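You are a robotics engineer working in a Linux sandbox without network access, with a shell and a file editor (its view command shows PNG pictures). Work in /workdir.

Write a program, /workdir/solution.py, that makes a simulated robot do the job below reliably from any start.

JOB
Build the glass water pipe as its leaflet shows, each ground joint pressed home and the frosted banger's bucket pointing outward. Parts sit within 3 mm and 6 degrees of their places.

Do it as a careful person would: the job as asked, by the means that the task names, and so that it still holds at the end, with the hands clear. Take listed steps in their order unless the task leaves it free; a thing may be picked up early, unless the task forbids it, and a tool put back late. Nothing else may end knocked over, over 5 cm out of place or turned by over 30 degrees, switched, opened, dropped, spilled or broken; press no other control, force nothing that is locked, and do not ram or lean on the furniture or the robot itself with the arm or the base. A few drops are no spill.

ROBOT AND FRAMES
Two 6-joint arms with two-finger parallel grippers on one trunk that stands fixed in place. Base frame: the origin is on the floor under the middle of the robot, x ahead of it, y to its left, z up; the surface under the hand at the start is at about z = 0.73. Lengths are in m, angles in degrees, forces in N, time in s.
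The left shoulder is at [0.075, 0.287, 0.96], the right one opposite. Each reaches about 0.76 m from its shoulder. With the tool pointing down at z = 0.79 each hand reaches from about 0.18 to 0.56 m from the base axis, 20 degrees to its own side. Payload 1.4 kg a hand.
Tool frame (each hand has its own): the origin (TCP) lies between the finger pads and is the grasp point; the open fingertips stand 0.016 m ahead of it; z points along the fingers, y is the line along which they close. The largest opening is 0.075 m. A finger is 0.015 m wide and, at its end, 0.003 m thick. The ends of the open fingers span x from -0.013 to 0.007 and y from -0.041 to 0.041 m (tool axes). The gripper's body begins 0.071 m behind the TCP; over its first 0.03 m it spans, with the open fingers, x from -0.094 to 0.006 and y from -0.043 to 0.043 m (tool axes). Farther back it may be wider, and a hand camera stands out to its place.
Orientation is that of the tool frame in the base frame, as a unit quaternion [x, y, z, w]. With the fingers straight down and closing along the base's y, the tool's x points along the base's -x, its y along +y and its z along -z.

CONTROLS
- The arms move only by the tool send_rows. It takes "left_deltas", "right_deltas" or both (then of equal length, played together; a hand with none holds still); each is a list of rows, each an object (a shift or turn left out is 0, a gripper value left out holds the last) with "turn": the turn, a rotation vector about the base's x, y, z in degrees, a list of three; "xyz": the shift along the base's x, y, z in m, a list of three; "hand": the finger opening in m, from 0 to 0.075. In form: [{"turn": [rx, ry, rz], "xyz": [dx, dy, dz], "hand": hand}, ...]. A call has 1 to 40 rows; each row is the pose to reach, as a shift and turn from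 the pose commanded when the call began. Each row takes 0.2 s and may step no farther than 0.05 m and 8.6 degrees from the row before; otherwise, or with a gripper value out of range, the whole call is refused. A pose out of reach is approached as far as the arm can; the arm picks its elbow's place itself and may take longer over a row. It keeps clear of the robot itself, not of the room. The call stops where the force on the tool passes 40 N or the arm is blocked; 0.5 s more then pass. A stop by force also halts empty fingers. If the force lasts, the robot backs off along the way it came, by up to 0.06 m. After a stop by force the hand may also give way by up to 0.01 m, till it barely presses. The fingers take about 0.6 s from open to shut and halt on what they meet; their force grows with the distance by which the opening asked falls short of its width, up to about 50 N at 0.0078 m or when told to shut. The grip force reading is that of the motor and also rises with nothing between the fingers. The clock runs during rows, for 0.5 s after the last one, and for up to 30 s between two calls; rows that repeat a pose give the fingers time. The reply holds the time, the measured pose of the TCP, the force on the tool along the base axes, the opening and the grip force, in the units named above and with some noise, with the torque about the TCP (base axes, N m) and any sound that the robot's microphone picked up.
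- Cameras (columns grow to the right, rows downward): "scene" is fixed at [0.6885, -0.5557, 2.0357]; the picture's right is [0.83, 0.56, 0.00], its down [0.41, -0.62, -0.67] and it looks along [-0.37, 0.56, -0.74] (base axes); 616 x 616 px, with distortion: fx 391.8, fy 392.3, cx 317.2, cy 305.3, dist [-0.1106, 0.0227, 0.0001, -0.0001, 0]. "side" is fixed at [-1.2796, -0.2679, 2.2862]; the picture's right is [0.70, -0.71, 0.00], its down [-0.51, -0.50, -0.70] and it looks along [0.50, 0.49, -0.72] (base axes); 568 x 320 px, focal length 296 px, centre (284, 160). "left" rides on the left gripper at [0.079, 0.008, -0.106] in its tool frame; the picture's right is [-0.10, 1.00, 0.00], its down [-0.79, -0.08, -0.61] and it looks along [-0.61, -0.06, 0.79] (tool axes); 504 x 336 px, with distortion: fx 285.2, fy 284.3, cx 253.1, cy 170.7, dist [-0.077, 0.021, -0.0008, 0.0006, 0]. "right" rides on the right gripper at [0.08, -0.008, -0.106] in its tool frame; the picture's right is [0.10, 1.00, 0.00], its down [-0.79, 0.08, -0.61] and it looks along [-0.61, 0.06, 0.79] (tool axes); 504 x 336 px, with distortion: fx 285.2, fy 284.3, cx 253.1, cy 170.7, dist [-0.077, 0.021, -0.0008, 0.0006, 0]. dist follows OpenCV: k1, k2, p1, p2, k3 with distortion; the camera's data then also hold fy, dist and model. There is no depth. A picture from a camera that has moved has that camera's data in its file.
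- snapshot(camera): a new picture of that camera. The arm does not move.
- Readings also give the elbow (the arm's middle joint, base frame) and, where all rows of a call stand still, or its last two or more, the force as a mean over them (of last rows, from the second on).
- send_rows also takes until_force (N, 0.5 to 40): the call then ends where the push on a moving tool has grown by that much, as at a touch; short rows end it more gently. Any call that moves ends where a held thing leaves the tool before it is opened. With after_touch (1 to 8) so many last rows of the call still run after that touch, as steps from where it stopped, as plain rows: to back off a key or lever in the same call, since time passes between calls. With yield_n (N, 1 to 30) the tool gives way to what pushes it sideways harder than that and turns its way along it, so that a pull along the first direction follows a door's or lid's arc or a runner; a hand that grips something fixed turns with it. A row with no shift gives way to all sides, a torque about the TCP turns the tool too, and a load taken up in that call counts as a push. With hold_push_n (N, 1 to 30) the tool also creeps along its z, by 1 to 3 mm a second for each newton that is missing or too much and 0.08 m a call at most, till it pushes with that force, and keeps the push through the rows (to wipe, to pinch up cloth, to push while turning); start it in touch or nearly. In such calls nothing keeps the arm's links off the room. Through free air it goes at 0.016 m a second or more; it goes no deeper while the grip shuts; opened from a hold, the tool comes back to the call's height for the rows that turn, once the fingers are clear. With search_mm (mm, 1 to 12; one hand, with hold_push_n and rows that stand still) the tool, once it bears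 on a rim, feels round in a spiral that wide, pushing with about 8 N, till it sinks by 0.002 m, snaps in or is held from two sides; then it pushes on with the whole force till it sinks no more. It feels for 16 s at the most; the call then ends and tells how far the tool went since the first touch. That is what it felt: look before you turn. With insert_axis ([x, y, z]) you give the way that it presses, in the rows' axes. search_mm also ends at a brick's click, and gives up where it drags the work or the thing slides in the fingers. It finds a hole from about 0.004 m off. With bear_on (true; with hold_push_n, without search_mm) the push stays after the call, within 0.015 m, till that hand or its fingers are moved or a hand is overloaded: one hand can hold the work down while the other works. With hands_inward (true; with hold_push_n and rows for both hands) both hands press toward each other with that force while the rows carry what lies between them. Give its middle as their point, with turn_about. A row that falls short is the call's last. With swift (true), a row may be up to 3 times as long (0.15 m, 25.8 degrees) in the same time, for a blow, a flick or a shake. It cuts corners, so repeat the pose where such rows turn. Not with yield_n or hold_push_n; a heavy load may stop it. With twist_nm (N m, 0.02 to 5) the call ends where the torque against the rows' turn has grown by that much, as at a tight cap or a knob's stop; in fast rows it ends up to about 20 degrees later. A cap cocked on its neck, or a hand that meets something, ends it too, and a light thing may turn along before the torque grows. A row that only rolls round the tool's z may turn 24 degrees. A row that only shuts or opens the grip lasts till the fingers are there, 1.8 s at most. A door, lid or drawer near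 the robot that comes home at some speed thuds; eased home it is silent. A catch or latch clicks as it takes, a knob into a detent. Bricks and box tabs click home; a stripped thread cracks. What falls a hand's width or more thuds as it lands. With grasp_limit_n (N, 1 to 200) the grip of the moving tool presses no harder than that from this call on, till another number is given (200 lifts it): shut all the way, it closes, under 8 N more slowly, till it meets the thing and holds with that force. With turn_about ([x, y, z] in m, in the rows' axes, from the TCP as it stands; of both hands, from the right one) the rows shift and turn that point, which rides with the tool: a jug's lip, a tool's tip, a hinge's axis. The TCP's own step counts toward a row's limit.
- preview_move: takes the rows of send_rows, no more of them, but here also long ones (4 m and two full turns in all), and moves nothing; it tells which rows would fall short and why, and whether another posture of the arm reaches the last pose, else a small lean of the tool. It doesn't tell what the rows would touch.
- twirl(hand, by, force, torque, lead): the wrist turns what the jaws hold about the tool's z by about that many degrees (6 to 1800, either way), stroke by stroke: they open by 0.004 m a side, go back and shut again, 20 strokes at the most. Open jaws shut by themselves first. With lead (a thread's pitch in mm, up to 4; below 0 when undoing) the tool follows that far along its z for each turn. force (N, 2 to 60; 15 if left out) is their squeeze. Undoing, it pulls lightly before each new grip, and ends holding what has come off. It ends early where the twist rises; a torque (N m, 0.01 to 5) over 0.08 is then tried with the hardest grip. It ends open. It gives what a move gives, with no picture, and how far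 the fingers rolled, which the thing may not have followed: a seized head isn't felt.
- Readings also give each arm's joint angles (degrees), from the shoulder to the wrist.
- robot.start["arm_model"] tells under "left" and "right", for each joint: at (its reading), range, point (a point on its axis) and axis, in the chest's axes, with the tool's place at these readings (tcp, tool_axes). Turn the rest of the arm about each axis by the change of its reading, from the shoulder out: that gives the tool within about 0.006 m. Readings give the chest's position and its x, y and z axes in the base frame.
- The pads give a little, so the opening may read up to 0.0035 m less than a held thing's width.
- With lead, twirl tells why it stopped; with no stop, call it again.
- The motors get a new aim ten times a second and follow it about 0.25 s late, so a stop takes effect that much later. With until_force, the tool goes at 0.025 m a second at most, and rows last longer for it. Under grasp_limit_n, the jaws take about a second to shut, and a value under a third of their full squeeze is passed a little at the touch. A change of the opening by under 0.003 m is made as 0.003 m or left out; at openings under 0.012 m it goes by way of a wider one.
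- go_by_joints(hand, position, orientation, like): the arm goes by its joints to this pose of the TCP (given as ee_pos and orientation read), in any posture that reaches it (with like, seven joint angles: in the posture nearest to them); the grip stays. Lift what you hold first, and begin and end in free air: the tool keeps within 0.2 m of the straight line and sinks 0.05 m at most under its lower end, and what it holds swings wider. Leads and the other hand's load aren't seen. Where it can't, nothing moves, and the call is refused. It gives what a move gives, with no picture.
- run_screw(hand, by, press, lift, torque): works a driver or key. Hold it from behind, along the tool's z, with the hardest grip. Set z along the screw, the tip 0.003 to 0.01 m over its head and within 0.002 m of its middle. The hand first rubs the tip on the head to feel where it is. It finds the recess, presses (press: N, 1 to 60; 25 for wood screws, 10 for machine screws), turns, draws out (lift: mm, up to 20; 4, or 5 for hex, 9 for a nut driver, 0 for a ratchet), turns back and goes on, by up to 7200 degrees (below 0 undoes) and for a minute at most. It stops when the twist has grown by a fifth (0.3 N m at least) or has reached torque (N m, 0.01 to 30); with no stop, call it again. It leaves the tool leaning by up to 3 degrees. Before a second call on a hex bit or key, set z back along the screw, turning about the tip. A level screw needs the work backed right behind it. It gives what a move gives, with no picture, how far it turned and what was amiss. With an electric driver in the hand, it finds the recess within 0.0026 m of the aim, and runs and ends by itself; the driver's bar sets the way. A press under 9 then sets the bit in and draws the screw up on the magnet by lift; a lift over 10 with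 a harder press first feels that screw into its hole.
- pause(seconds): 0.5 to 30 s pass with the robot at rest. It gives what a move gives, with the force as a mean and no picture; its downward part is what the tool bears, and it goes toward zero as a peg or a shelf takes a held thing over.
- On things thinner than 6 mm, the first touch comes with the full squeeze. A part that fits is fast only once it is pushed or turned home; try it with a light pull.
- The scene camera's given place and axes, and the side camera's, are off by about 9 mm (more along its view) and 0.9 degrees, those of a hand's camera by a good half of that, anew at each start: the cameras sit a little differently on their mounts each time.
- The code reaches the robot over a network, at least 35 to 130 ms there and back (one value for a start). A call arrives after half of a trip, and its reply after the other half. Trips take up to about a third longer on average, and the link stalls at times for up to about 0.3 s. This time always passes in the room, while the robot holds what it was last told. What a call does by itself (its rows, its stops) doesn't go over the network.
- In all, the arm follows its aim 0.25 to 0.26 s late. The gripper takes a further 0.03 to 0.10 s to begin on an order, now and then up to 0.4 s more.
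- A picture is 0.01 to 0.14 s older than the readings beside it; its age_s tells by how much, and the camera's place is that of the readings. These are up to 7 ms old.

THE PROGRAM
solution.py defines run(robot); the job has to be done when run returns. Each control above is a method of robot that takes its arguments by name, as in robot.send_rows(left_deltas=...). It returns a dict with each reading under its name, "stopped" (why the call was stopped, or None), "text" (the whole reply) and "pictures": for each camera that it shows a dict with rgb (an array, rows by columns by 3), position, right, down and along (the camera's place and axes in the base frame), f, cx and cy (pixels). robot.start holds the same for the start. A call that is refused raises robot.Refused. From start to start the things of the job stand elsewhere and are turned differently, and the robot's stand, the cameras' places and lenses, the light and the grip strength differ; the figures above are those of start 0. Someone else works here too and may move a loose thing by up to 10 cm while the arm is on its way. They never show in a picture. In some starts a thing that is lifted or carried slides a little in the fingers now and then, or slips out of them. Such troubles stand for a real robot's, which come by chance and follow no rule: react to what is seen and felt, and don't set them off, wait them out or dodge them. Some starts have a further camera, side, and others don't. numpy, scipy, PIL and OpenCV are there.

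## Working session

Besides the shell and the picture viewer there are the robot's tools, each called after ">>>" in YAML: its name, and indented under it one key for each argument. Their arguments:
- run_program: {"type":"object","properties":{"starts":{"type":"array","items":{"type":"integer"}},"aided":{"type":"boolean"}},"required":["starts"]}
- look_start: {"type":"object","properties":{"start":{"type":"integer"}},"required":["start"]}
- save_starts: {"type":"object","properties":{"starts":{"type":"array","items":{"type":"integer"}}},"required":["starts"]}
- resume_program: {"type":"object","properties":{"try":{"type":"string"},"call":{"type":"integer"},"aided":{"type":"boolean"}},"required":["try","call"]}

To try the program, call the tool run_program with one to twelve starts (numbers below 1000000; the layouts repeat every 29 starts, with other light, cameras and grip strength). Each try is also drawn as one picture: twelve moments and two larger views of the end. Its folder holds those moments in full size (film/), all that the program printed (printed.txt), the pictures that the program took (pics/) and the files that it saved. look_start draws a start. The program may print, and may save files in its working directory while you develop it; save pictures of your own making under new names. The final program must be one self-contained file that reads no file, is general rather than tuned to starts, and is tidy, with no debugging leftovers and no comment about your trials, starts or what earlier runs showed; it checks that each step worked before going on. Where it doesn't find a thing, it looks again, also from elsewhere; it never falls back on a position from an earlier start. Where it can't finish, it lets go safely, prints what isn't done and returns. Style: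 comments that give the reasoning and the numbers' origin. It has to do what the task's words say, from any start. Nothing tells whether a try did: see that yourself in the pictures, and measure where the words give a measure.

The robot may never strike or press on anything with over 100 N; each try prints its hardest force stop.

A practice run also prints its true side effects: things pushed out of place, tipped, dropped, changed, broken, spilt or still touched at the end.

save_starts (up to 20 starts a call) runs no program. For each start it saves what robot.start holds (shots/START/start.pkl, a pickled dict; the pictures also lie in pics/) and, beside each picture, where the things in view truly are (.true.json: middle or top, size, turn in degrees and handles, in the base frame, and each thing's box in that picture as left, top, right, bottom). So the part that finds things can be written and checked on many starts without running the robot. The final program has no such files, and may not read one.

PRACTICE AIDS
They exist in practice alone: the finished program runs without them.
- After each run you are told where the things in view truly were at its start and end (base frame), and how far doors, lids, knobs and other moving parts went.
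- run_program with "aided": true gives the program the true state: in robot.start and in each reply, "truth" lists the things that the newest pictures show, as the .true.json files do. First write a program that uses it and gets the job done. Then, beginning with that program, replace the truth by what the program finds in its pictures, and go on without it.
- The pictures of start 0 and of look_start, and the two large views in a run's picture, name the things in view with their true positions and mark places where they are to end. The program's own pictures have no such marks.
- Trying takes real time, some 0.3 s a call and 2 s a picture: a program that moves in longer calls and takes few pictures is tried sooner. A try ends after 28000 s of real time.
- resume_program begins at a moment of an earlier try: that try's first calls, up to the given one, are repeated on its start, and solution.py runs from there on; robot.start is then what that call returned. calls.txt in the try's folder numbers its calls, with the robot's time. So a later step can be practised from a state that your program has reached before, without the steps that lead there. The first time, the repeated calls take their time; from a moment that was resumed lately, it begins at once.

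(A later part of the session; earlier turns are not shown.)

```bash
cd /workdir; cat src/65_eyes.py
```

```text
# ----------------------------------------------------------------------------- finding things

# Spreads for World.loosen: mm along and degrees about x, y and z.
STANDING = np.array([1, 1, 0, 0, 0, 0.4])           # per mm by which a rack or the base may have slid
ROLLING = np.array([1, 1, 0.1, 0.3, 0.3, 2])        # the same for a loose part
SLIPPING = np.array([1, 0.1, 1, 0.2, 1.5, 0.2])     # the same between the pads, in the tool's axes
IN_SOCKET = np.array([0.3, 0.3, 1, 0.8, 0.8, 1.5])  # the same in a hole
LYING = np.array([1, 1, 0.6, 1.5, 1.5, 2])          # a loose part seen afresh, which may lean on something


class Window:
    """What a view shows around a place, on a square grid of rays, for judging one body's poses there."""

    def __init__(self, world, view, body, centre):
        camera = view.arm.camera
        self.body, self.eye = body, camera[:3, 3]
        grid = np.transpose(combinations(*[np.linspace(-1.5, 1.5, 40) * body.radius] * 2))
        self.rays = unit(centre - self.eye + grid @ swing(UP, unit(centre - self.eye))[:, :2].T)
        pixels = view.project(camera, self.eye + self.rays)
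        self.depth = np.where(view.inside(pixels) & (self.rays @ camera[:3, 2] > 0.5), np.inf, 0)
        self.weight = ((self.depth > 0).mean() + 1e-3) / max(length(centre - self.eye), 0.15) ** 2
        if body.solids is RACK:
            self.depth[sample(view.clutter, (pixels[None] - 0.5) / 2)[0] > 0.5] = 0
        for owner, solid, pose in world.screens(view.arm):
            if owner is not body:
                hit = first_hit([solid], pose, self.eye, self.rays)
                # In front of something with the same look, the body would not show either.
                self.depth = np.minimum(self.depth, np.where(np.isfinite(hit) & (solid.look in body.looks), 0, hit))
        self.chance = sum(view.chance(look, pixels[None])[0] for look in body.looks) * (self.depth > 0)

    def overlap(self, pose):
        """Area that both the pose and the picture give to the body, and area that either does."""
        hit = first_hit(self.body.solids, pose, self.eye, self.rays)
        shows = hit < self.depth
        both, unseen = self.chance[shows].sum(), np.isfinite(hit).sum() - shows.sum()
        return self.weight * np.array([both, shows.sum() + self.chance.sum() - both + 0.05 * unseen + 1])


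def likeness(windows, pose):
    both, either = sum(window.overlap(pose) for window in windows)
    return both / either


class Eyes:
    """Keeps the world's poses true to the hand cameras' pictures."""

    def __init__(self, world, hands):
        self.world, self.hands = world, hands

    def look(self, *arms):
        views = [self.hands.picture(arm) for arm in arms]
        self.update(views)
        return views

    def update(self, views):
        world = self.world
        bodies = [body for body in world.bodies.values() if not body.lost and body.solids is not LEAFLET]
        for body in bodies:
            if body.parent is None or isinstance(body.parent, Arm):
                self.doubt(body, 0.2 if body.parent is None else 0.6)
        world.fit(views, bodies)

    def doubt(self, body, by):
        """Allow for the body's having moved by some mm, in the ways that its support lets it."""
        if isinstance(body.parent, Arm):
            self.world.loosen(body, by * SLIPPING, body.parent.pose)
        elif body.parent is not None:
            self.world.loosen(body, by * IN_SOCKET, body.pose)
        else:
            self.world.loosen(body, by * (ROLLING if body.name in SEATS else STANDING))

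    def confirm(self, body, views):
        """Whether the views show the body where it is thought to be, after following a small move of it."""
        world = self.world
        for by in (4, 12):
            before, saved = world.agreement(views, body), world.save()
            if before > 0.7:
                break
            self.doubt(body, by)
            self.update(views)
            if world.agreement(views, body) < max(before + 0.1, 0.55):
                world.restore(saved)
        return world.agreement(views, body) > 0.45

    def refute(self, body, views):
        """Whether the views ought to show a good stretch of the body's outline, and do not."""
        return not self.confirm(body, views) and len(self.world.shown(views, body)) > 25

    def revise(self, older):
        """Give older views the benefit of what has been learnt about the arms' lasting errors since."""
        for view in older:
            view.arm.restore(np.r_[self.world.arms[view.arm.side].errors[:18], view.arm.errors[18:]], 0)

    def windows(self, body, views, centre):
        return [Window(self.world, view, body, centre) for view in views]

    def blobs(self, body, view):
        """Rays to the largest patches of the body's look that nothing known accounts for."""
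        camera, chance = view.arm.camera, view.chances[body.solids[0].look].copy()
        rows, columns = np.nonzero(chance > 0.1)
        rays = view.rays(camera, np.c_[columns, rows] * 2 + 0.5)
        for owner, solid, pose in self.world.screens(view.arm):
            if owner is not body and solid.look in body.looks:
                hit = np.isfinite(first_hit([solid], pose, camera[:3, 3], rays))
                chance[rows[hit], columns[hit]] = 0
        patches = cv2.GaussianBlur(chance, (0, 0), 2) > 0.3
        _, _, stats, centres = cv2.connectedComponentsWithStats(patches.astype(np.uint8))
        rays = view.rays(camera, centres[1 + np.argsort(-stats[1:, cv2.CC_STAT_AREA])] * 2 + 0.5)
        x, y, _ = (camera[:3, 3] + rays * (TABLE_Z + body.middle[2] - camera[2, 3]) / np.minimum(rays[:, 2:], -0.01)).T
        return rays[(x > 0.12) & (x < 1) & (abs(y) < BENCH_HALF_WIDTH)][:3]

    def at_rest(self, body, sights):
        """For each sight (eye and ray), poses with the body's middle on it: a stack for the table, one for a rack's top."""
        if body.name in SEATS:
            rests = np.r_[rest_poses(body), frame(-body.middle * (1, 1, 0))[None]]
            poses = (upright((0, 0, 0), np.arange(18) * 20 * DEG)[:, None] @ rests).reshape(-1, 4, 4)
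        else:
            poses = upright((0, 0, 0), np.arange(-30, 31, 15) * DEG)  # these face the robot, more or less
        heights = carry(poses, body.middle)[:, 2]
        for (eye, ray), level in itertools.product(sights, (0, RACK_TOP) if body.name in SEATS else (0,)):
            spots = eye + np.outer((TABLE_Z + level + heights - eye[2]) / min(ray[2], -0.01), ray)
            spot = spots.mean(0)
            on_rack = any(clearance_from(RACK, rack.pose, spot[None])[0] < body.radius
                          for rack in self.world.racks.values() if not rack.lost)
            if on_rack or not level:
                yield spot, shifted(poses, spots - np.outer(heights, UP))

    @staticmethod
    def at_any_tilt(part, sights):
        """A part that has fallen may lean on anything: stacks of poses for the spots where most of the sights cross."""
        spots = np.zeros((0, 3))
        for (a, u), (b, v) in itertools.combinations(sights, 2):
            if length(np.cross(u, v)) > 0.3:
                s, t, gap = np.linalg.solve(np.c_[u, -v, unit(np.cross(u, v))], b - a)
                if abs(gap) < 0.5 * part.radius and min(s, t) > 0.05 and (a + s * u)[2] > TABLE_Z:
                    spots = np.r_[spots, [(a + s * u + b + t * v) / 2]]
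        axes = Rotation.random(150 if part.round else 900, 0).as_matrix()
        for _ in range(3):
            if len(spots):
                near = length(spots[:, None] - spots) < 0.4 * part.radius
                near = near[near.sum(1).argmax()]
                spot, spots = spots[near].mean(0), spots[~near]
                yield spot, frame(spot, axes) @ frame(-part.middle)

    def suits(self, body, spot):
        """The racks look alike, and are told apart by their side."""
        return all(side * spot[1] > 0.05 for side, rack in self.world.racks.items() if rack is body)

    @staticmethod
    def climb(body, windows, pose, ways):
        """Move the pose in these ways (shifts 0 to 2, turns 3 to 5) for as long as that makes it more like the pictures."""
        best, stride = likeness(windows, pose), 0.3
        steps = np.r_[np.eye(6)[ways], -np.eye(6)[ways]] * np.repeat([body.radius, 1], 3)
        while stride > 0.02:
            about = frame(carry(pose, body.middle))
            tries = [about @ nudge(stride * step) @ inverse(about) @ pose for step in steps]
            values = [likeness(windows, each) for each in tries]
            if max(values) > best + 0.002:
                best, pose = max(values), tries[np.argmax(values)]
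            else:
                stride /= 2
        return best, pose

    def likeliest(self, body, views, stacks, ways):
        """The best few poses that the stacks lead to."""
        found, spots = [], []
        for spot, poses in stacks:
            if self.suits(body, spot) and all(length(spot - other) > 0.25 * body.radius for other in spots):
                spots.append(spot)
                windows = sorted(self.windows(body, views, spot), key=lambda window: -window.weight * window.chance.sum())[:3]
                values = np.array([likeness(windows, pose) for pose in poses])
                found += [(values[k], poses[k], windows) for k in np.argsort(-values)[:8]]
        found.sort(key=lambda guess: -guess[0])
        found = [self.climb(body, windows, pose, ways) for value, pose, windows in found[:10] if value > 0.6 * found[0][0] > 0.07]
        return [pose for _, pose in sorted(found, key=lambda guess: -guess[0])[:5 if body.name in SEATS else 1]]

    def trial(self, body, views, parent, pose, bonus=0.0):
        """Fit the body to the views from this pose on. Gives its likeness then and that state of the world."""
        world, saved = self.world, self.world.save()
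        world.put(body, parent, pose, 2 * IN_SOCKET if parent else 5 * LYING if body.name in SEATS else 30 * STANDING)
        if body.solids is not LEAFLET:
            world.fit(views, [body])
        result = likeness(self.windows(body, views, body.centre), body.pose) + bonus, world.save()
        world.restore(saved)
        return result

    def find(self, body, views, least=0.55):
        """Search the views for the body, wherever it may rest. Tells whether a pose was at least this like them."""
        world = self.world
        sights = [(view.arm.camera[:3, 3], ray) for view in views for ray in self.blobs(body, view)]
        poses = self.likeliest(body, views, self.at_rest(body, sights), [0, 1, 5])
        results = [self.trial(body, views, None, pose) for pose in poses + ([body.pose] if body.known and not body.parent else [])]
        # In a hole less of a part shows, and a likeness is less likely to be chance; at a free tilt it is more so.
        results += [self.trial(body, views, *hole, bonus=0.2) for hole in world.holes(body)]
        if body.name in SEATS and all(value < 0.72 for value, _ in results):
            poses = self.likeliest(body, views, self.at_any_tilt(body, sights), slice(6))
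            results += [self.trial(body, views, None, pose, bonus=-0.04) for pose in poses]
        value, best = max(results, key=lambda result: result[0], default=(0, None))
        if value > least:
            world.restore(best)
            world.loosen(body, 1.5 * (IN_SOCKET if body.parent else LYING if body.name in SEATS else STANDING))
        return value > least

    def find_fixtures(self, views, older):
        """Find the base and the racks, or find them anew where they fit badly."""
        for body in (self.world.base, *self.world.racks.values()):
            # Until both cameras have seen the base, they disagree by centimetres, so each is taken alone.
            for chosen in [views + older] if older else [[view] for view in views]:
                if body.lost or older and self.world.agreement(views + older, body) < 0.6:
                    self.find(body, chosen)
                    self.update(views)
                    self.revise(older)
        if self.world.bench is None and not self.world.base.lost:
            self.world.bench = frame(self.world.base.pose[:3, 3])

    def fill_racks(self, parts, views):
        """Put those of the parts in their holes in the racks that the views show there."""
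        world, saved = self.world, {part: (part.parent, part.local, part.missed) for part in parts}
        parts = [part for part in parts if not world.racks[SLOTS[part.name][0]].lost]
        for part in parts:
            rack = world.racks[SLOTS[part.name][0]]
            world.put(part, rack, rack.pose @ slot_pose(part.name), IN_SOCKET * (1, 1, 0.3, 1, 1, 1), rack.pose @ slot_pose(part.name))
        for part in [part for part in parts if likeness(self.windows(part, views, part.centre), part.pose) < 0.3]:
            part.parent, part.local, part.missed = saved[part]


def frozen(views):
    """The views with their cameras fixed where they stand now, for use after the arms have moved on."""
    for view in views:
        view.arm = copy.copy(view.arm)
    return views
```

```bash
cd /workdir; cat src/70_task.py
```

```text
# ----------------------------------------------------------------------------- the job

# Tool place (of the left hand), heading and pitch, from which the cameras together see the bench twice over.
SURVEY = [((0.27, 0.18, 1.05), 0, 15), ((0.26, 0.42, 1.03), 0, 12), ((0.35, 0.42, 0.96), -45, 5)]
# Spots on the left half of the bench for a closer search from the side, which also sees behind things.
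SEARCH = [(0.33, 0.16), (0.57, 0.16), (0.55, 0.42), (0.31, 0.42), (0.44, 0.27), (0.66, 0.30), (0.44, 0.03), (0.44, 0.55)]
GRIP_FORCE = 45  # N; holds against the hardest push
SOFT_FORCE = 10  # N; for the lid, which is rubber and loses its shape in a hard grip
MOST_TRIES = 6   # at any one part
TOUCH = 3.5      # N; more than the joints' friction shows in the force along z


class Setback(Exception):
    """A step did not come off. The part is then taken up anew from what the cameras show."""


class Builder:
    def __init__(self, robot):
        self.world = World()
        self.hands = Hands(robot, self.world)
        self.eyes = Eyes(self.world, self.hands)
        self.planner = Planner(self.world)
        self.arms = list(self.world.arms.values())
        self.parts = [self.world.bodies[name] for name in SEATS]
        self.home, self.attempt = set(), frame()  # attempt: the tool pose that was last made for

    # ---- getting about

    def other(self, arm):
        return self.world.arms[-arm.side]

    def load(self, arm):
        return next((part for part in self.parts if part.parent is arm), None)

    def go(self, arm, pose, opening=None):
        """Take the tool to a pose by a clear way, with the other arm parked if it is in that way."""
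        if opening is not None and opening < arm.opening - 0.01:
            self.hands.fingers(arm, opening)
        widest, other = max(arm.opening, opening or 0), self.other(arm)
        legs = self.planner.route(arm, pose, widest, -2 * MM)
        if (legs is None or min(room.min() for _, room in legs) < 0.02) and not self.load(other) and self.park(other):
            legs = self.planner.route(arm, pose, widest, -2 * MM)
        if legs is None:
            raise Setback("there is no clear way")
        if not self.hands.follow(arm, legs, opening):
            raise Setback("the arm was stopped on its way")

    def try_going(self, arm, pose, opening=None):
        """Like go, for poses in the open that can be done without. Tells whether the arm got there."""
        legs = None if pose is None else self.planner.route(arm, pose, opening or arm.opening, 0.015)
        return legs is not None and self.hands.follow(arm, legs, opening)

    def park(self, arm):
        """Tells whether the arm had to move for it."""
        return length((arm.pose - PARK[arm.side])[:3, 3]) > 0.03 and self.try_going(arm, PARK[arm.side])

    def aim_at(self, arm, target, distance, **options):
        """Bring a free hand's camera to bear on the target. Tells whether there was a way to."""
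        return self.try_going(arm, self.planner.viewpoint(arm, target, distance, **options), 0.075)

    def glide(self, arm, pose, **options):
        if not self.hands.glide(arm, pose, **options):
            raise Setback("the arm was stopped")

    def settle(self, arm, pose, within):
        if not self.hands.settle(arm, pose, within):
            raise Setback("something is in the hand's way")

    # ---- finding the parts

    def survey(self, wanted):
        """Look over the bench from one place after another until all that is wanted has been found."""
        eyes, older, free = self.eyes, [], [arm for arm in self.arms if not self.load(arm)]
        for count, stop in enumerate(SURVEY + SEARCH):
            for arm in free:
                mirror = np.array([1, arm.side, 1])
                if stop in SURVEY:
                    place, yaw, pitch = stop
                    self.try_going(arm, frame(place * mirror, tool_axes(yaw * arm.side * DEG, pitch * DEG)), 0.075)
                else:
                    self.aim_at(arm, np.r_[stop, TABLE_Z + 0.02] * mirror, 0.27, unlike=[np.array([1.0, 0, -1])])
            views = eyes.look(*free)
            eyes.revise(older)
            eyes.find_fixtures(views, older)
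            if count >= 2:
                eyes.fill_racks([part for part in self.parts if part.lost and part not in self.home], views + older)
                for body in [body for body in wanted if body.lost and body not in self.home]:
                    eyes.find(body, views + older, least=0.68 - 0.03 * count)
            older += frozen(views)
            if not any(body.lost for body in wanted):
                return True
        return False

    def examine(self, body):
        """Look at a body closely from two sides. Tells whether it is there, or was found nearby."""
        older, sights = [], []
        for _ in range(2):
            spot = body.centre
            for arm in sorted(self.arms, key=lambda arm: length(spot - SHOULDER[arm.side])):
                if not self.load(arm) and self.aim_at(arm, spot, 0.12 + 1.4 * body.radius, unlike=sights, ignore=[body]):
                    views = self.eyes.look(arm)
                    body.missed = body.lost or not self.eyes.confirm(body, views)
                    if body.missed or body.parent is None and body.name in SEATS:
                        self.eyes.find(body, views + older)
                    sights.append(spot - arm.camera[:3, 3])
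                    older += frozen(views)
                    break
        return not body.lost

    def locate(self, body):
        """Make sure of where a body is that stands free, or that was not at its place."""
        for _ in range(2):
            if body.parent and not body.lost or body.known and self.examine(body):
                return
            if not self.survey([body]):
                break
        raise Setback("%s not found" % body.name)

    def expect(self, part, views):
        """Check that the views show the part, which may have moved a little with its rack or by itself."""
        support = part if part.parent is None else self.world.base if self.world.in_socket(part) else part.parent
        if self.world.agreement(views, part) < 0.7 and self.eyes.refute(support, views):
            support.missed = True
        elif not self.eyes.confirm(part, views):
            part.missed = True
        if part.lost:
            raise Setback("it is not where it was")

    # ---- handling

    def take(self, part, move):
        """Close the fingers on the part, correcting the aim by the hand's own camera as it comes nearer."""
        arm, world = move.arm, self.world
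        self.attempt = part.pose @ move.grip
        self.go(arm, backed_off(part.pose @ move.grip), move.width + move.spare)
        self.expect(part, self.eyes.look(arm))
        shift, rotvec = between(self.attempt, part.pose @ move.grip)
        if length(shift) > 0.015 or length(rotvec) > 12 * DEG:
            raise Setback("it is not where the grip was planned for")
        self.settle(arm, backed_off(part.pose @ move.grip, BACK_OFF - 0.01), 2 * MM)
        self.glide(arm, part.pose @ move.grip, stride=0.01)
        for _ in range(2):
            self.eyes.look(arm)
            off = length(between(arm.pose, part.pose @ move.grip)[0])
            self.settle(arm, part.pose @ move.grip, 1 * MM)
            if off < 5 * MM:
                break
        self.hands.fingers(arm, 0, grasp_limit_n=SOFT_FORCE if BLACK in part.looks else GRIP_FORCE)
        # The pads give by up to 3.5 mm, and the glass is not quite the round shape that it is taken for.
        if not -6 * MM < arm.opening - move.width < 2.5 * MM:
            self.let_go(arm, max(arm.opening, move.width))
            part.missed = not world.in_socket(part)
            raise Setback("the fingers did not close on it as planned")
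        # The pads centre the part and square it to them; only its place and tilt along them remain as seen.
        shift, rotvec = between(frame(), inverse(arm.pose) @ part.pose @ move.grip)
        held = arm.pose @ frame(shift * (1, 0, 1), turn(rotvec * (0, 1, 0))) @ inverse(move.grip)
        world.put(part, arm, held, (1.5, 0.5, 1.5, 1.5, 2.5, 1.5), arm.pose)

    def let_go(self, arm, width):
        self.hands.fingers(arm, width + SPARE)
        self.hands.glide(arm, backed_off(arm.pose))

    def holds(self, part):
        """The thinnest stretch of any part is 8 mm across."""
        return isinstance(part.parent, Arm) and part.parent.opening > 5 * MM

    def watch(self, part, arms):
        """Look at the part in the hand, which may have slid between the fingers or out of them."""
        if not self.holds(part):
            raise Setback("it slipped out of the fingers")
        views = self.eyes.look(*arms)
        self.eyes.confirm(part, views)
        return views

    def lower(self, part, goal, height):
        """Lower the part until it is this high over its goal, or meets something."""
        arm = part.parent
        for _ in range(15):
            left = min((part.pose - goal)[2, 3] - height, 0.02)
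            if (left < 2 * MM or not self.hands.glide(arm, shifted(arm.pose, -left * UP), stride=0.005, still=3)
                    or self.hands.force(arm)[2] > TOUCH):
                break

    def set_down(self, part, goal):
        arm, self.attempt = part.parent, goal @ inverse(part.local)
        self.go(arm, shifted(self.attempt, 0.03 * UP))
        for height in (0.015, 0.006):
            self.watch(part, [arm])
            self.hands.settle(arm, shifted(goal, height * UP) @ inverse(part.local), 2 * MM)
        self.lower(part, goal, -2 * MM)
        self.world.put(part, None, shifted(part.pose, (goal - part.pose)[2, 3] * UP), 2 * LYING)
        self.let_go(arm, arm.opening)

    def shove(self, part):
        """Push a loose part out of a corner in which the fingers cannot get round it."""
        stroke = None if part.parent else self.planner.stroke(part)
        if stroke is None:
            raise Setback("no grip on it is within reach")
        arm, first, last = stroke
        self.go(arm, backed_off(first), 0.0)
        self.glide(arm, first, stride=0.01)
        self.settle(arm, first, 2 * MM)
        part.missed = True
        self.hands.glide(arm, last, stride=0.004)
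        self.glide(arm, backed_off(arm.pose))

    # ---- making a joint

    def over_seat(self, part, goal, shift):
        """The tool's pose that holds the part shifted from its seat as now known, with the spin of goal."""
        seat = self.world.seat(part)
        axes = seat if not part.round and self.faces_out(part, goal, 20) else goal
        return frame(seat[:3, 3] + shift, axes[:3, :3]) @ inverse(part.local)

    def faces_out(self, part, pose, degrees):
        """Whether the banger's bucket points outward at this pose; a round part has no wrong way round."""
        return part.round or abs(wrapped(heading(pose[:3, 1]) - heading(self.world.base.pose[:3, 1]))) < degrees * DEG

    def miss(self, part):
        return (part.pose - self.world.seat(part))[:3, 3]

    def watch_joint(self, part, cameras):
        """Like watch. Tells whether the base is still there, as far as the cameras can say."""
        base = self.world.base
        base.missed = self.eyes.refute(base, self.watch(part, cameras))
        return not base.missed

    def present(self, part, goal):
        """Hold the part 22 mm clear over its socket and bring the other hand's camera to watch from the side.
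        Gives the arms whose cameras see the joint: none if the base has gone."""
        arm, world = part.parent, self.world
        parent, _, depth = SEATS[part.name]
        height = (CLEAR_HEIGHTS[part.name] + 0.022) * UP
        self.go(arm, self.over_seat(part, goal, height))
        if not self.watch_joint(part, [arm]):
            return []
        mouth = carry(world.seat(part), (depth + 5) * MM * UP)
        watching = self.aim_at(self.other(arm), mouth, 0.19, unlike=[mouth - arm.camera[:3, 3], UP],
                               ignore=[part, world.bodies[parent]], sweep=(0, -height, -height - BACK_OFF * arm.pose[:3, 2]))
        return self.arms if watching else [arm]

    def line_up(self, part, goal, cameras, ledge, offset):
        """Bring the part to 4 mm over the ledge, down a funnel that narrows as the aim improves.
        Tells whether the base stayed in its place."""
        for _ in range(4):
            if not self.watch_joint(part, cameras):
                return False
            miss = self.miss(part) - offset
            aside = length(miss[:2])
            height = (CLEAR_HEIGHTS[part.name] if aside > 2.5 * MM and miss[2] > CLEAR_HEIGHTS[part.name] else ledge) + 4 * MM
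            near = miss[2] < ledge + 12 * MM and aside < 2.5 * MM
            target = self.over_seat(part, goal, offset + (height + (0 if near else 4 * MM)) * UP)
            if not self.hands.settle(part.parent, target, 0.6 * MM) or near:
                break
        return True

    def enter(self, part, goal, cameras, ledge):
        """Lower the part past a ledge into the socket, and tell whether it went in. If it lands on the rim, it is
        lifted and tried again, offset by the miss that the cameras show, or else to each side in turn."""
        arm, offset, snaps = part.parent, np.zeros(3), self.hands.snaps
        for attempt in range(5):
            if not self.line_up(part, goal, cameras, ledge, offset):
                break
            hovering = self.hands.aim[arm]
            self.lower(part, self.world.seat(part), max(ledge - 0.012, 0))
            self.watch(part, cameras)
            miss = self.miss(part)
            if miss[2] < ledge - min(6.5 * MM, ledge / 2) and length(miss[:2]) < 6 * MM or self.hands.snaps > snaps:
                return True
            self.eyes.doubt(self.world.base, 0.5)
            self.hands.aim_for(arm, hovering)
            self.glide(arm, shifted(arm.pose, 6 * MM * UP))
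            side = 1.5 * MM * np.array([np.cos(attempt * 2.4), np.sin(attempt * 2.4), 0])
            offset = offset - 0.7 * miss * (1, 1, 0) if 1.2 * MM < length(miss[:2]) < 4 * MM and attempt % 2 == 0 else side
        return False

    def withdraw(self, part):
        """Lift the part straight up by 25 mm, or for as far as it takes to get it out of its socket."""
        miss = self.miss(part)
        rise = CLEAR_HEIGHTS[part.name] + 0.02 - miss[2] if length(miss[:2]) < 0.02 else 0
        self.hands.glide(part.parent, shifted(part.parent.pose, max(rise, 0.025) * UP), stride=0.008)

    def insert(self, part, goal):
        """Get the part into its socket, with a fresh look for the base before another go. Gives the watching arms."""
        for _ in range(3):
            cameras = self.present(part, goal)
            if cameras and all(self.enter(part, goal, cameras, ledge) for ledge in LEDGES[part.name]):
                return cameras
            self.withdraw(part)
            self.park(part.parent)
            self.locate(self.world.base)
        raise Setback("its foot did not find the socket")

    def press_home(self, part, goal, push):
        """Lower the part to its seat and press with growing force until the joint snaps home. Gives that force."""
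        arm, hands, snaps = part.parent, self.hands, self.hands.snaps
        if self.miss(part)[2] > 8 * MM:
            hands.glide(arm, self.over_seat(part, goal, 5 * MM * UP), stride=0.005, still=3)
        if hands.force(arm)[2] < TOUCH:
            self.lower(part, self.world.seat(part), -4 * MM)
        rest, resting, lags = hands.aim[arm], hands.force(arm)[2], lag_per_newton(arm.points, arm.axes, part.pose[:3, 3])
        most, force = min(6 if part.name in DROP_IN else 30, push, MOST_LAG / abs(lags).max()), resting
        while hands.snaps == snaps and force < most - 1:
            force = min(force + 4, most)
            if not hands.aim_for(arm, rest + (force - resting) * lags, stride=0.003, still=3):
                break
        hands.aim_for(arm, arm.q, stride=0.008)  # aimed at where they are, the joints neither push nor pull
        return force

    def join(self, part, move, in_socket):
        """Make the joint, let go and check the result. A ground joint is home when it has been heard to snap,
        or else when it sits right after a second and firm push."""
        snaps, self.attempt = self.hands.snaps, move.goal @ move.grip
        cameras = [move.arm] if in_socket else self.insert(part, move.goal)
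        force = 0
        if not self.faces_out(part, part.pose, 4):
            self.lower(part, self.world.seat(part), 2 * MM)  # once it has snapped home, it cannot be turned
        elif self.hands.snaps == snaps:
            force = self.press_home(part, move.goal, move.push)
        self.eyes.doubt(self.world.base, 0.7)
        snapped = self.hands.snaps > snaps
        if not snapped and not (self.watch_joint(part, cameras) and self.at_seat(part)):
            raise Setback("it does not go down into its socket")
        self.leave_in_socket(part)
        views = self.eyes.look(*cameras)
        part.missed = not self.eyes.confirm(part, views) and not snapped
        if snapped or in_socket and force > FIRM_PUSH and self.sits_right(part):
            self.home.add(part)
        self.audit(views)

    def at_seat(self, part):
        """Whether the part is deep enough in its socket to stay there."""
        miss, depth = self.miss(part), SEATS[part.name][2] * MM
        return length(miss[:2]) < 6 * MM and abs(miss[2]) < depth - max(4 * MM, 0.35 * depth)

    def put_in_socket(self, part):
        pose, seat = part.pose, self.world.seat(part)
        pose = frame(seat[:3, 3], swing(pose[:3, 2], seat[:3, 2]) @ pose[:3, :3])
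        self.world.put(part, self.world.bodies[SEATS[part.name][0]], pose, 1.5 * IN_SOCKET, seat)

    def leave_in_socket(self, part):
        arm = part.parent
        self.put_in_socket(part)
        self.let_go(arm, arm.opening + 2 * MM)
        self.eyes.doubt(self.world.base, 0.3)

    def sits_right(self, part):
        """The job's own tolerance."""
        return (not part.lost and length(self.miss(part)) < 3 * MM and angle_between(part.pose[:3, 2], UP) < 6 * DEG
                and self.faces_out(part, part.pose, 6))

    def audit(self, views):
        """A part that only lies in its socket can be knocked askew again, for as long as nothing covers it."""
        for part in [part for part in self.parts if part in self.home and part.name in DROP_IN]:
            apart = np.array([(other.pose - part.pose)[:3, 3] for other in self.home])
            if not ((length(apart[:, :2]) < 0.02) & (apart[:, 2] > 0)).any():
                part.missed = self.eyes.refute(part, views)
                if not self.sits_right(part):
                    self.home.remove(part)

    # ---- the leaflet's steps

    def recover(self, part):
        """Leave nothing in the hands and both arms parked."""
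        arm = part.parent
        if self.holds(part) and self.at_seat(part):
            self.leave_in_socket(part)  # it may be fast already, and lifting it would lift the pipe
        for _ in range(3):
            if self.holds(part):
                try:
                    self.withdraw(part)
                    self.park(self.other(arm))
                    self.set_down(part, self.planner.put_down(part))
                except (Setback, ValueError):
                    self.planner.failed.append(self.attempt)
        if self.holds(part):
            self.lower(part, frame(TABLE_Z * UP), 0)  # onto whatever is below
        if isinstance(part.parent, Arm):
            self.let_go(arm, arm.opening)
            part.parent = part.local = None
        for arm in self.arms:
            self.park(arm)

    def settled_in(self, part):
        """Whether a part that only drops in lies right in its socket, on a closer look if need be."""
        if not self.sits_right(part):
            self.eyes.doubt(part, 4)
            self.examine(part)
        return self.sits_right(part)

    def install(self, part):
        """One try at a part: by way of stopovers on the table if need be, and with a new grip for the push."""
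        world = self.world
        for earlier in range(5):
            for body in (world.base, world.racks[SLOTS[part.name][0]]):
                if body.lost:
                    self.locate(body)
            self.locate(part)
            if part.parent is None and self.at_seat(part):
                self.put_in_socket(part)
            if world.in_socket(part) and part.name in DROP_IN and self.settled_in(part):
                self.home.add(part)
                return
            if part.lost:
                continue
            in_socket = world.in_socket(part) and part.name not in DROP_IN and self.faces_out(part, part.pose, 4)
            move = self.planner.next_move(part, SPARE, earlier) or self.planner.next_move(part, LEAST_SPARE, earlier)
            if move is None:
                self.shove(part)
                continue
            self.take(part, move)
            if not in_socket:
                self.glide(move.arm, shifted(move.arm.pose, LIFT * UP), stride=0.01)
            if move.to_seat:
                self.join(part, move, in_socket)
                self.park(self.other(move.arm))
            else:
                self.watch(part, [move.arm])
                self.set_down(part, move.goal)
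            if part in self.home:
                return
        raise Setback("it has not gone home")

    def pending(self):
        """What is left of the first step that is not complete."""
        steps = ([part for part in map(self.world.bodies.get, step) if part not in self.home] for step in STEPS)
        return next(filter(None, steps), [])

    def inspect(self):
        """Look the finished pipe over from both sides."""
        for arm in self.arms:
            self.aim_at(arm, carry(self.world.base.pose, (0, 0.07 * arm.side, 0.18)), 0.25, unlike=[UP])
        views = self.eyes.look(*self.arms)
        self.eyes.confirm(self.world.base, views)
        self.audit(views)

    def build(self):
        self.survey(list(self.world.bodies.values()))
        tries = dict.fromkeys(self.parts, 0)
        while any(tries[part] < MOST_TRIES for part in self.pending()):
            part = min(self.pending(), key=tries.get)
            tries[part] += 1
            try:
                self.install(part)
            except (Setback, ValueError) as setback:  # the latter where a fit or a search has nothing to go on
                print("%s: %s" % (part.name, setback))
                self.planner.failed.append(self.attempt)
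                self.recover(part)
            if not self.pending():
                self.inspect()

    def finish(self):
        for part in filter(None, map(self.load, self.arms)):
            self.recover(part)
        for arm in self.arms:
            self.park(arm)


def run(robot):
    builder = Builder(robot)
    try:
        builder.build()
    except Exception as error:  # even so the hands let go safely, and what is left undone is told
        print("Stopped: %r" % error)
    builder.finish()
    left = [part.name for part in builder.parts if part not in builder.home]
    print("Not done: " + ", ".join(left) if left else "The pipe is built.")
```

```bash
cd /workdir; while pgrep -f train.py >/dev/null; do sleep 20; done; tail -3 net/v5.log
```

```text
Still running in the background as job /tmp/bash_jobs.1000/58f806ebc005 (pid 11768).
```

```bash
cd /workdir; cat net/v5.log
```

```text
params 72615 pictures 6849 137
0.02 505 loss 0.4498 979 966 971 700 845 855 936 945 867 889 771 899 835 657 686
0.12 3938 loss 0.4595 967 948 970 702 802 870 919 954 877 900 748 892 871 306 567
0.22 7466 loss 0.4585 986 970 970 839 836 861 919 949 883 899 752 875 891 735 686
0.32 11082 loss 0.4553 957 962 967 724 730 878 931 943 751 907 763 882 870 509 260
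0.42 14980 loss 0.4427 968 967 973 627 809 861 937 953 892 916 771 916 906 379 765
0.52 18509 loss 0.4307 979 961 972 839 826 886 923 944 887 908 709 894 908 388 653
0.62 22265 loss 0.4149 984 964 974 851 842 901 942 962 893 917 749 926 913 793 673
```

```bash
cd /workdir; cat net/v5.log; echo; cat net/v4.log | tail -4; sed -n 1,200p train.py | grep -n "val" 
```

```text
params 72615 pictures 6849 137
0.02 505 loss 0.4498 979 966 971 700 845 855 936 945 867 889 771 899 835 657 686
0.12 3938 loss 0.4595 967 948 970 702 802 870 919 954 877 900 748 892 871 306 567
0.22 7466 loss 0.4585 986 970 970 839 836 861 919 949 883 899 752 875 891 735 686
0.32 11082 loss 0.4553 957 962 967 724 730 878 931 943 751 907 763 882 870 509 260
0.42 14980 loss 0.4427 968 967 973 627 809 861 937 953 892 916 771 916 906 379 765
0.52 18509 loss 0.4307 979 961 972 839 826 886 923 944 887 908 709 894 908 388 653
0.62 22265 loss 0.4149 984 964 974 851 842 901 942 962 893 917 749 926 913 793 673
0.72 25320 loss 0.4042 984 972 976 840 847 895 939 959 887 919 760 911 911 702 739
0.82 28206 loss 0.3903 984 965 979 883 863 902 941 959 910 922 787 928 914 734 704
0.92 31364 loss 0.3782 989 977 979 892 885 906 942 963 917 924 808 939 915 782 808
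end 33617 988 975 980 894 872 909 942 964 915 925 795 939 921 784 813

6:ap.add_argument('--procs',type=int,default=1);ap.add_argument('--widths',default='16,24,32,32');ap.add_argument('--val',default='start41');ap.add_argument('--batch',type=int,default=8);ap.add_argument('--quant',type=float,default=0);ap.add_argument('--wd',type=float,default=.02)
8:files=sorted(glob.glob('lab/*.png'));val=[f for f in files if any(v in f for v in A.val.split(','))];files=[f for f in files if f not in val]
55:def validate(P):
57:    for f in val[::max(1,len(val)//40)]:
69:print('params',sum(v.size for v in P.values()),'pictures',len(files),len(val),flush=True);conns=[]
78:    step+=1;Ls.append(L);lr=A.lr*min(1,step/100)*min(1,(1-u)/.75+.01);nrm=np.sqrt(sum((g**2).sum() for g in G.values()));avg=nrm if step==1 else .98*avg+.02*min(nrm,2*avg)
83:    if u>nxt: nxt+=.1;print('%.2f'%u,step,'loss %.4f'%np.mean(Ls),validate(quantised(P,A.quant) if A.quant else P),flush=True);Ls=[];pickle.dump(P,open(A.out+'.part','wb'))
84:pickle.dump(P,open(A.out,'wb'));print('end',step,validate(quantised(P,A.quant) if A.quant else P))cat: net/v4.log: No such file or directory
```

```bash
cd /workdir; sed -n 1,68p train.py; cat export.py; ls net; ls lab | sed 's/_[0-9]*\.png//' | cut -c1-3 | sort | uniq -c
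```

```text
import os;os.environ['OMP_NUM_THREADS']=os.environ['OPENBLAS_NUM_THREADS']='1'
import sys,glob,time,pickle,argparse,multiprocessing as mp
from unet import *
cv2.setNumThreads(1)
ap=argparse.ArgumentParser();ap.add_argument('out');ap.add_argument('--init');ap.add_argument('--minutes',type=float,default=30);ap.add_argument('--lr',type=float,default=.012)
ap.add_argument('--procs',type=int,default=1);ap.add_argument('--widths',default='16,24,32,32');ap.add_argument('--val',default='start41');ap.add_argument('--batch',type=int,default=8);ap.add_argument('--quant',type=float,default=0);ap.add_argument('--wd',type=float,default=.02)
A=ap.parse_args();S=160
files=sorted(glob.glob('lab/*.png'));val=[f for f in files if any(v in f for v in A.val.split(','))];files=[f for f in files if f not in val]
CW=np.array([1,1,1,1.5,3,2,2,2,2,2,3,2,3,3,2.5],F)
def index(f):
    im=cv2.imread(f,-1);l=im[::4,::4,3];out={}
    for c in range(1,15):
        yx=np.argwhere(l==c)
        if len(yx)>3: out[c]=(yx[np.random.default_rng(0).integers(len(yx),size=16)]*4).astype('i2'),len(yx)
    return white_of(im[...,:3]),out
cache='/tmp/train_index.pkl';C=pickle.load(open(cache,'rb')) if os.path.exists(cache) else {}
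for f in files:
    if (f,os.path.getmtime(f)) not in C: C[f,os.path.getmtime(f)]=index(f)
pickle.dump(C,open(cache,'wb'));IDX=[C[f,os.path.getmtime(f)] for f in files];M=files
byclass={c:np.array([k for k,(_,o) in enumerate(IDX) if c in o]) for c in range(1,15)}
bycum={c:np.cumsum([min(IDX[k][1][c][1],300)**.5 for k in ks]) for c,ks in byclass.items()}
PC=np.array([2.2,.5,.7,.8,7,1,1.3,.7,.7,1,1.3,1.1,1.1,2.6,1.8]);PC/=PC.sum()
EYE=np.r_[np.eye(15,dtype=F),np.zeros((241,15),F)]
def targets(l):
    t=EYE[l[::2,::2]]+EYE[l[1::2,::2]];t+=EYE[l[::2,1::2]];t+=EYE[l[1::2,1::2]];t*=F(.25)
    bad=(l==255);h=np.ascontiguousarray(l[::2,::2]);k=np.ones((3,3),'u1');edge=cv2.dilate(np.where(h==255,0,h).astype('u1'),k)!=cv2.erode(h,k);edge&=h!=255
    w=cv2.dilate(t@CW,k)*(1+2*edge)*~(bad[::2,::2]|bad[1::2,::2]|bad[::2,1::2]|bad[1::2,1::2]);return t,w.astype(F)
def crop(rng,NOISE):
    c=rng.choice(15,p=PC)
    if c==0: k=rng.integers(len(M));ctr=rng.uniform((40,40),(464,296))
    else: k=byclass[c][np.searchsorted(bycum[c],rng.random()*bycum[c][-1])];ctr=IDX[k][1][c][0][rng.integers(16)][::-1]+rng.normal(size=2)*25
    ctr=np.clip(ctr,(55,55),(449,281));a=rng.normal()*.25 if rng.random()<.75 else rng.uniform(-3.2,3.2);sc=np.exp(rng.uniform(-.3,.25))
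    R=sc*np.array([[np.cos(a),-np.sin(a)],[np.sin(a),np.cos(a)]])*(rng.choice((-1,1)),1);T=np.c_[R,ctr-R@(S/2,S/2)];src=cv2.imread(M[k],-1)
    im=cv2.warpAffine(src,T,(S,S),flags=cv2.INTER_CUBIC|cv2.WARP_INVERSE_MAP,borderMode=cv2.BORDER_REPLICATE)[...,:3].astype(F)
    ll=cv2.warpAffine(np.ascontiguousarray(src[...,3]),T,(S,S),flags=cv2.INTER_NEAREST|cv2.WARP_INVERSE_MAP,borderValue=255)
    inside=cv2.warpAffine(np.ones((336,504),'u1'),T,(S,S),flags=cv2.INTER_NEAREST|cv2.WARP_INVERSE_MAP)
    r=rng.random()
    if r<.25: im=cv2.GaussianBlur(im,(0,0),rng.uniform(.4,.9))
    elif r<.45: im=im+F(rng.uniform(0,1))*(im-cv2.GaussianBlur(im,(0,0),1))
    sat=np.exp(rng.normal()*.1);C=(np.eye(3)*sat+(1-sat)/3)*np.exp(rng.normal(size=3)*.035+np.array([1,0,-1])*rng.normal()*.04)
    im=im@C.astype(F);o=rng.integers(256,size=2);im+=NOISE[o[0]:o[0]+S,o[1]:o[1]+S]*F(rng.random()**2*5)
    white=IDX[k][0]*np.exp(rng.normal()*.13);im=(np.maximum(im,0)/F(white))**F(np.exp(rng.normal()*.08))
    return prepare(im,1)*inside[...,None],*targets(ll)
def quantised(P,q):
    Q={}
    for k,v in P.items():
        st=q*np.sqrt((v**2).mean())*(.3 if k in('in','out','mix') else 1) if v.ndim==4 else 0;Q[k]=(np.round(v/st)*st).astype(F) if st else v
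    return Q
def gradient(P,rng,NOISE):
    net=Net(quantised(P,A.quant) if A.quant else P);L=0
    for _ in range(A.batch):
        x,t,w=crop(rng,NOISE);p=softmax(net.forward(x[None]))[0]
        L+=-((t*np.log(p+1e-7))@np.ones(15,F)*w).mean()/A.batch;p-=t;p*=(w/F(w.size))[...,None];net.backward(p[None])
    return net.G,L
def validate(P):
    I=np.zeros(15);U=np.zeros(15);L=0
    for f in val[::max(1,len(val)//40)]:
        im=cv2.imread(f,-1);p=infer(P,im[...,:3]);t,w=targets(im[...,3]);m=w>0;I+=np.minimum(p,t)[m].sum(0);U+=np.maximum(p,t)[m].sum(0)
    return ' '.join('%.0f'%x for x in 1000*I/(U+1e-9))
def polar(G):
    X=G/(np.linalg.norm(G)+1e-9);tr=X.shape[0]>X.shape[1];X=X.T if tr else X
    for _ in range(5): B=X@X.T;X=3.4445*X+(-4.775*B+2.0315*B@B)@X
    return X.T if tr else X
def worker(conn,seed):
    rng=np.random.default_rng(seed);N=noise(rng)
    while True: conn.send(gradient(conn.recv(),rng,N))
def noise(rng): return (rng.normal(size=(256+S,256+S,3))*.6+rng.normal(size=(256+S,256+S,1))*.8).astype(F)
rng=np.random.default_rng(int(time.time()));N=noise(rng);P=pickle.load(open(A.init,'rb')) if A.init else init(rng,tuple(map(int,A.widths.split(','))))
import sys,pickle,lzma,base64,textwrap,numpy as np
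P=pickle.load(open(sys.argv[1],'rb'));q=float(sys.argv[2]) if len(sys.argv)>2 else .05
names=[k for k,v in P.items() if v.ndim==4];shapes=[(P[k].shape[0],*P[k].shape[2:]) for k in names];fl=[];ints=[]
for k in names:
    v=P[k];st=q*np.sqrt((v**2).mean())*(.3 if k in('in','out','mix') else 1);st=max(st,abs(v).max()/127);ints.append(np.round(v/st).astype('i1').ravel());fl+=[st,*P[k+'b']]
blob=base64.b85encode(lzma.compress(np.concatenate(ints).tobytes()+np.array(fl,'<f2').tobytes(),filters=[dict(id=lzma.FILTER_LZMA2,preset=9,lc=0,pb=0,nice_len=273)])).decode()
open('src/90_network.py','w').write('''# ----------------------------------------------------------------------------- the network

# Kernel width, inputs and outputs of each layer, in the order in which segment uses them.
LAYERS = %s


@functools.cache
def network():
    """Kernel and bias of each layer. WEIGHTS holds all kernels as bytes, then each layer's scale and bias."""
    packed = lzma.decompress(base64.b85decode("".join(WEIGHTS.split())))
    ends = np.cumsum([width * width * inputs * outputs for width, inputs, outputs in LAYERS])
    kernels = np.split(np.frombuffer(packed[:ends[-1]], np.int8), ends)
    extras = np.split(np.frombuffer(packed[ends[-1]:], "<f2").astype(np.float32), np.cumsum([1 + size[2] for size in LAYERS]))
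    return [(kernel.reshape(size[0], *size) * extra[0], extra[1:]) for size, kernel, extra in zip(LAYERS, kernels, extras)]


# Fitted to hand-camera pictures of the kit in which the shapes above, at their poses, gave each pixel's look.
WEIGHTS = """
%s
"""
'''%('\n          '.join(textwrap.wrap(str(shapes).replace(', ',',~').replace('),~','), '),108)).replace('~',' '),'\n'.join(blob[i:i+120] for i in range(0,len(blob),120))))
print(len(blob))
t.pkl
t.pkl.part
v0.log
v0.pkl
v0.pkl.part
v1.log
v1.pkl
v1.pkl.part
v2.log
v2.pkl
v2.pkl.part
v3.pkl
v3.pkl.part
v4.pkl
v4.pkl.part
v5.log
v5.pkl
v5.pkl.part
     85 014
    504 015
   1487 017
   1838 018
   1528 019
   1544 020
```

```bash
cd /workdir; cat > cmpnets.py <<'E'
import os;os.environ['OMP_NUM_THREADS']=os.environ['OPENBLAS_NUM_THREADS']='1'
import sys,glob,pickle
from unet import *
F=np.float32
EYE=np.r_[np.eye(15,dtype=F),np.zeros((241,15),F)]
def targets(l):
    t=(EYE[l[::2,::2]]+EYE[l[1::2,::2]]+EYE[l[::2,1::2]]+EYE[l[1::2,1::2]])/4;bad=l==255
    return t,~(bad[::2,::2]|bad[1::2,::2]|bad[::2,1::2]|bad[1::2,1::2])
for pat,step in (('018_start1046',1),('020_',8),('019_',8)):
  fs=sorted(glob.glob('lab/%s*.png'%pat))[::step]
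  for n in sys.argv[1:]:
    P=pickle.load(open('net/%s.pkl'%n,'rb'));I=np.zeros(15);U=np.zeros(15)
    for f in fs:
        im=cv2.imread(f,-1);p=infer(P,im[...,:3]);t,m=targets(im[...,3]);I+=np.minimum(p,t)[m].sum(0);U+=np.maximum(p,t)[m].sum(0)
    print(pat,n,len(fs),' '.join('%.0f'%x for x in 1000*I/(U+1e-9)),flush=True)
E
python3 cmpnets.py v4 v5
```

```text
018_start1046 v4 137 987 970 976 889 871 909 937 959 910 919 814 932 918 714 794
018_start1046 v5 137 987 971 976 888 870 906 939 960 911 917 809 935 923 662 785
020_ v4 193 979 922 965 883 849 881 913 947 922 907 745 907 901 714 645
020_ v5 193 979 926 966 876 850 889 923 948 923 910 750 914 908 615 625
019_ v4 191 986 965 974 897 867 892 932 950 917 917 768 900 913 710 750
019_ v5 191 985 966 974 893 866 896 935 951 919 916 765 906 918 641 752
```

```bash
cd /workdir; cp -r src old/src21; cat devtask.py; cat devrec.py | head -60; ./mk.sh devtask.py
```

```text
# ---- tracing (development only)
import traceback
LOG=[];CUR={'part':None,'robot':None}
def log(*a): r=CUR['robot'];LOG.append('%4d %6.1f '%(r.n,r.clock)+' '.join(str(x) for x in a))
def mm(v): return '['+' '.join('%.1f'%(x*1e3) for x in v)+']'
def nm(x): return getattr(x,'name',None)
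def traced(cls,name,after=None,before=None):
    f=getattr(cls,name)
    def g(s,*a,**k):
        if before: before(s,*a,**k)
        t=time.process_time();r=f(s,*a,**k)
        if after:
            try: after(s,r,time.process_time()-t,*a,**k)
            except Exception: log(traceback.format_exc())
        return r
    setattr(cls,name,g)
class Abort(BaseException): pass
LIMIT=dict(pics=300,setbacks=6)
def t_pic(s,r,dt,arm):
    CUR['pics']=CUR.get('pics',0)+1
    if CUR['pics']>LIMIT['pics'] or CUR.get('setbacks',0)>LIMIT['setbacks']: raise Abort
    for t in getattr(CUR['robot'],'last_truth',[]): CUR['truth'].append(t)
def t_look(s,views,dt,*arms):
    w=s.world;p=CUR['part'];out='look %s %.1fs'%('+'.join(a.name[0] for a in arms),dt);T=CUR['truth'][::-1]
    if p is not None and not p.lost and not w.base.lost:
        par=w.bodies[SEATS[p.name][0]];t=truth_of(p,T);out+=' ag %.2f'%w.agreement(views,p)
        ref=par if isinstance(p.parent,Arm) and length((p.pose-w.seat(p))[:2,3])<.02 or p.parent is par else p.parent if isinstance(p.parent,Body) else None
        if t:
            e=truth_misfit(p,t,p.pose);tr=ref and truth_of(ref,T)
            if tr: e[:3]-=truth_misfit(ref,tr,ref.pose)[:3]
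            out+=' err%s%s tilt true %s est %.1f'%('/'+ref.name if tr else '',mm(e),t['tilt'],angle_between(p.pose[:3,2],UP)/DEG)
        if ref is par: out+=' left %s pag %.2f'%(mm((p.pose-w.seat(p))[:3,3]),w.agreement(views,par))
        if isinstance(p.parent,Arm): out+=' inhand %s'%mm(carry(p.local,p.middle))
    log('   ',out)
def t_install(s,p): CUR['part']=p;CUR['robot'].tag=p.name;log('=====',p.name,'on',nm(p.parent))
def t_move(s,m,dt,p,spare,earlier):
    if m is None: return log('  plan none %.1fs'%dt)
    T=p.pose@m.grip;G=m.goal@m.grip;f=lambda T:'yaw %d pitch %d'%(heading(-T[:3,0]+T[:3,2])/DEG,angle_between(T[:3,2],-UP)/DEG*np.sign(-T[2,0]))
    log('  plan %.1fs'%dt,m.arm.name,'seat' if m.to_seat else 'table %s'%mm(m.goal[:3,3]),'merit %.2f'%m.merit,'grip',mm(m.grip[:3,3]),'w %.0f+%.0f'%(m.width*1e3,spare*1e3),'tilt %d->%d'%(angle_between(p.pose[:3,2],UP)/DEG,angle_between(m.goal[:3,2],UP)/DEG),'pick',f(T),'put',f(G))
def t_play(s,r,dt,arm,aims,opening=None,**k):
    b=brief(s.reply)
    if b or not r or arm.name+'_mean force' in s.reply and len(aims)<14 and abs(s.force(arm)).max()>2.5 or k: log('      play',arm.name[0],len(aims),'F',np.round(s.force(arm),1),'op %.1f'%(arm.opening*1e3),b[:160])
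def t_find(s,r,dt,b,*a,**k):
    t=r and truth_of(b,CUR['truth'][::-1]);log('  find',b.name,r,'%.1fs'%dt,mm(truth_misfit(b,t,b.pose)) if t else '')
traced(Hands,'picture',t_pic);traced(Eyes,'look',t_look,lambda s,*a:CUR.update(truth=[]));traced(Builder,'install',None,t_install);traced(Planner,'next_move',t_move);traced(Hands,'play',t_play);traced(Eyes,'find',t_find)
traced(Eyes,'confirm',lambda s,r,dt,b,v:(not r or dt>.15) and log('    confirm',b.name,r,'%.2f'%s.world.agreement(v,b)))
for _n in('survey','examine','take','shove','set_down','enter','press_home','present','recover','aim_at','park','inspect'):
    traced(Builder,_n,(lambda n:lambda s,r,dt,*a,**k:n in('aim_at','examine','survey') and r is False and log('  ->',n,r))(_n),(lambda n:lambda s,*a,**k:n not in('aim_at','park') and log('  '+n,a and nm(a[0]) or ''))(_n))
traced(Hands,'settle',lambda s,r,dt,arm,pose,*a,**k:(r is False or length(between(arm.pose,pose)[0])>.003) and log('      settle',r,mm(between(arm.pose,pose)[0])))
traced(Planner,'route',lambda s,r,dt,arm,*a,**k:(r is None or min(x.min() for _,x in r)<.004) and log('      route',arm.name,None if r is None else '%.1f'%(1e3*min(x.min() for _,x in r))))
_print=print
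def print(*a): CUR['setbacks']=CUR.get('setbacks',0)+1;log('PRINT',*a);'on purpose' in str(a) or _print('%d'%CUR['robot'].n,*a)
def run(robot):
    robot=CUR['robot']=Spy(robot);t0=time.time()
    try:
        b=Builder(robot);robot.world=b.world;robot.hands=b.hands
        if 'dev_setup' in globals(): dev_setup(b,robot)
        try: b.build()
        except Abort: print('ABORT')
        b.finish()
        left=[p.name for p in b.parts if p not in b.home]
        print('left',left,'clock %d'%robot.clock,'cpu %d'%time.process_time(),'real %d'%(time.time()-t0),'pics',sum(e['call']=='snapshot' for e in REC))
    except Exception: print(traceback.format_exc()[-700:])
    finally: robot.save();open('log.txt','w').write('\n'.join(LOG)+'\n')
# ---- development recorder (not part of the final program)
import pickle,time,zlib
REC=[]
def snapshot_state(world):
    return dict(version=2,arms={s:dict(errors=a.errors.copy(),read=a.read.copy(),opening=a.opening) for s,a in world.arms.items()},
        bodies={n:(None if b.parent is None else b.parent.name,None if b.local is None else b.local.copy(),b.missed) for n,b in world.bodies.items()})
class Spy:
    def __init__(s,robot): s._r=robot;s.start=robot.start;s.Refused=robot.Refused;s.truth={};s.see(robot.start);s.n=0;s.world=None;s.hands=None;s.tag='';s.clock=0
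    def see(s,r):
        if r.get('truth') is not None: s.last_truth=r['truth']
        for t in r.get('truth') or []:
            n=t['name']
            s.truth[n]=t
    def __getattr__(s,name):
        f=getattr(s._r,name)
        def g(**k):
            before=None if s.world is None else snapshot_state(s.world)
            r=f(**k);s.see(r);s.n+=1;s.clock=r.get('clock',s.clock)
            e=dict(n=s.n,call=name,args=k,tag=s.tag,before=before,r={a:b for a,b in r.items() if a not in('pictures',)})
            if r.get('pictures'): e['pics']={c:{a:(b if a!='rgb' else cv2.imencode('.png',b)[1].tobytes()) for a,b in p.items()} for c,p in r['pictures'].items()}
            if s.hands is not None: e['aim']={a.name:np.array(p) for a,p in s.hands.aim.items()}
            REC.append(e);return r
        return g
    def save(s):
        st={a:b for a,b in s.start.items() if a!='pictures'}
        pics={c:{a:(b if a!='rgb' else cv2.imencode('.png',b)[1].tobytes()) for a,b in p.items()} for c,p in s.start.get('pictures',{}).items() if c in('left','right')}
        pickle.dump(dict(start=st,pics=pics,rec=REC,end=None if s.world is None else snapshot_state(s.world)),open('rec.pkl','wb'))
def brief(r):
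    keys=('stops so','clock','left_','right_','chest','head','left joints','right joints','hardest press')
    return ' | '.join(l for l in r['text'].split('\n') if not l.startswith(keys))
```

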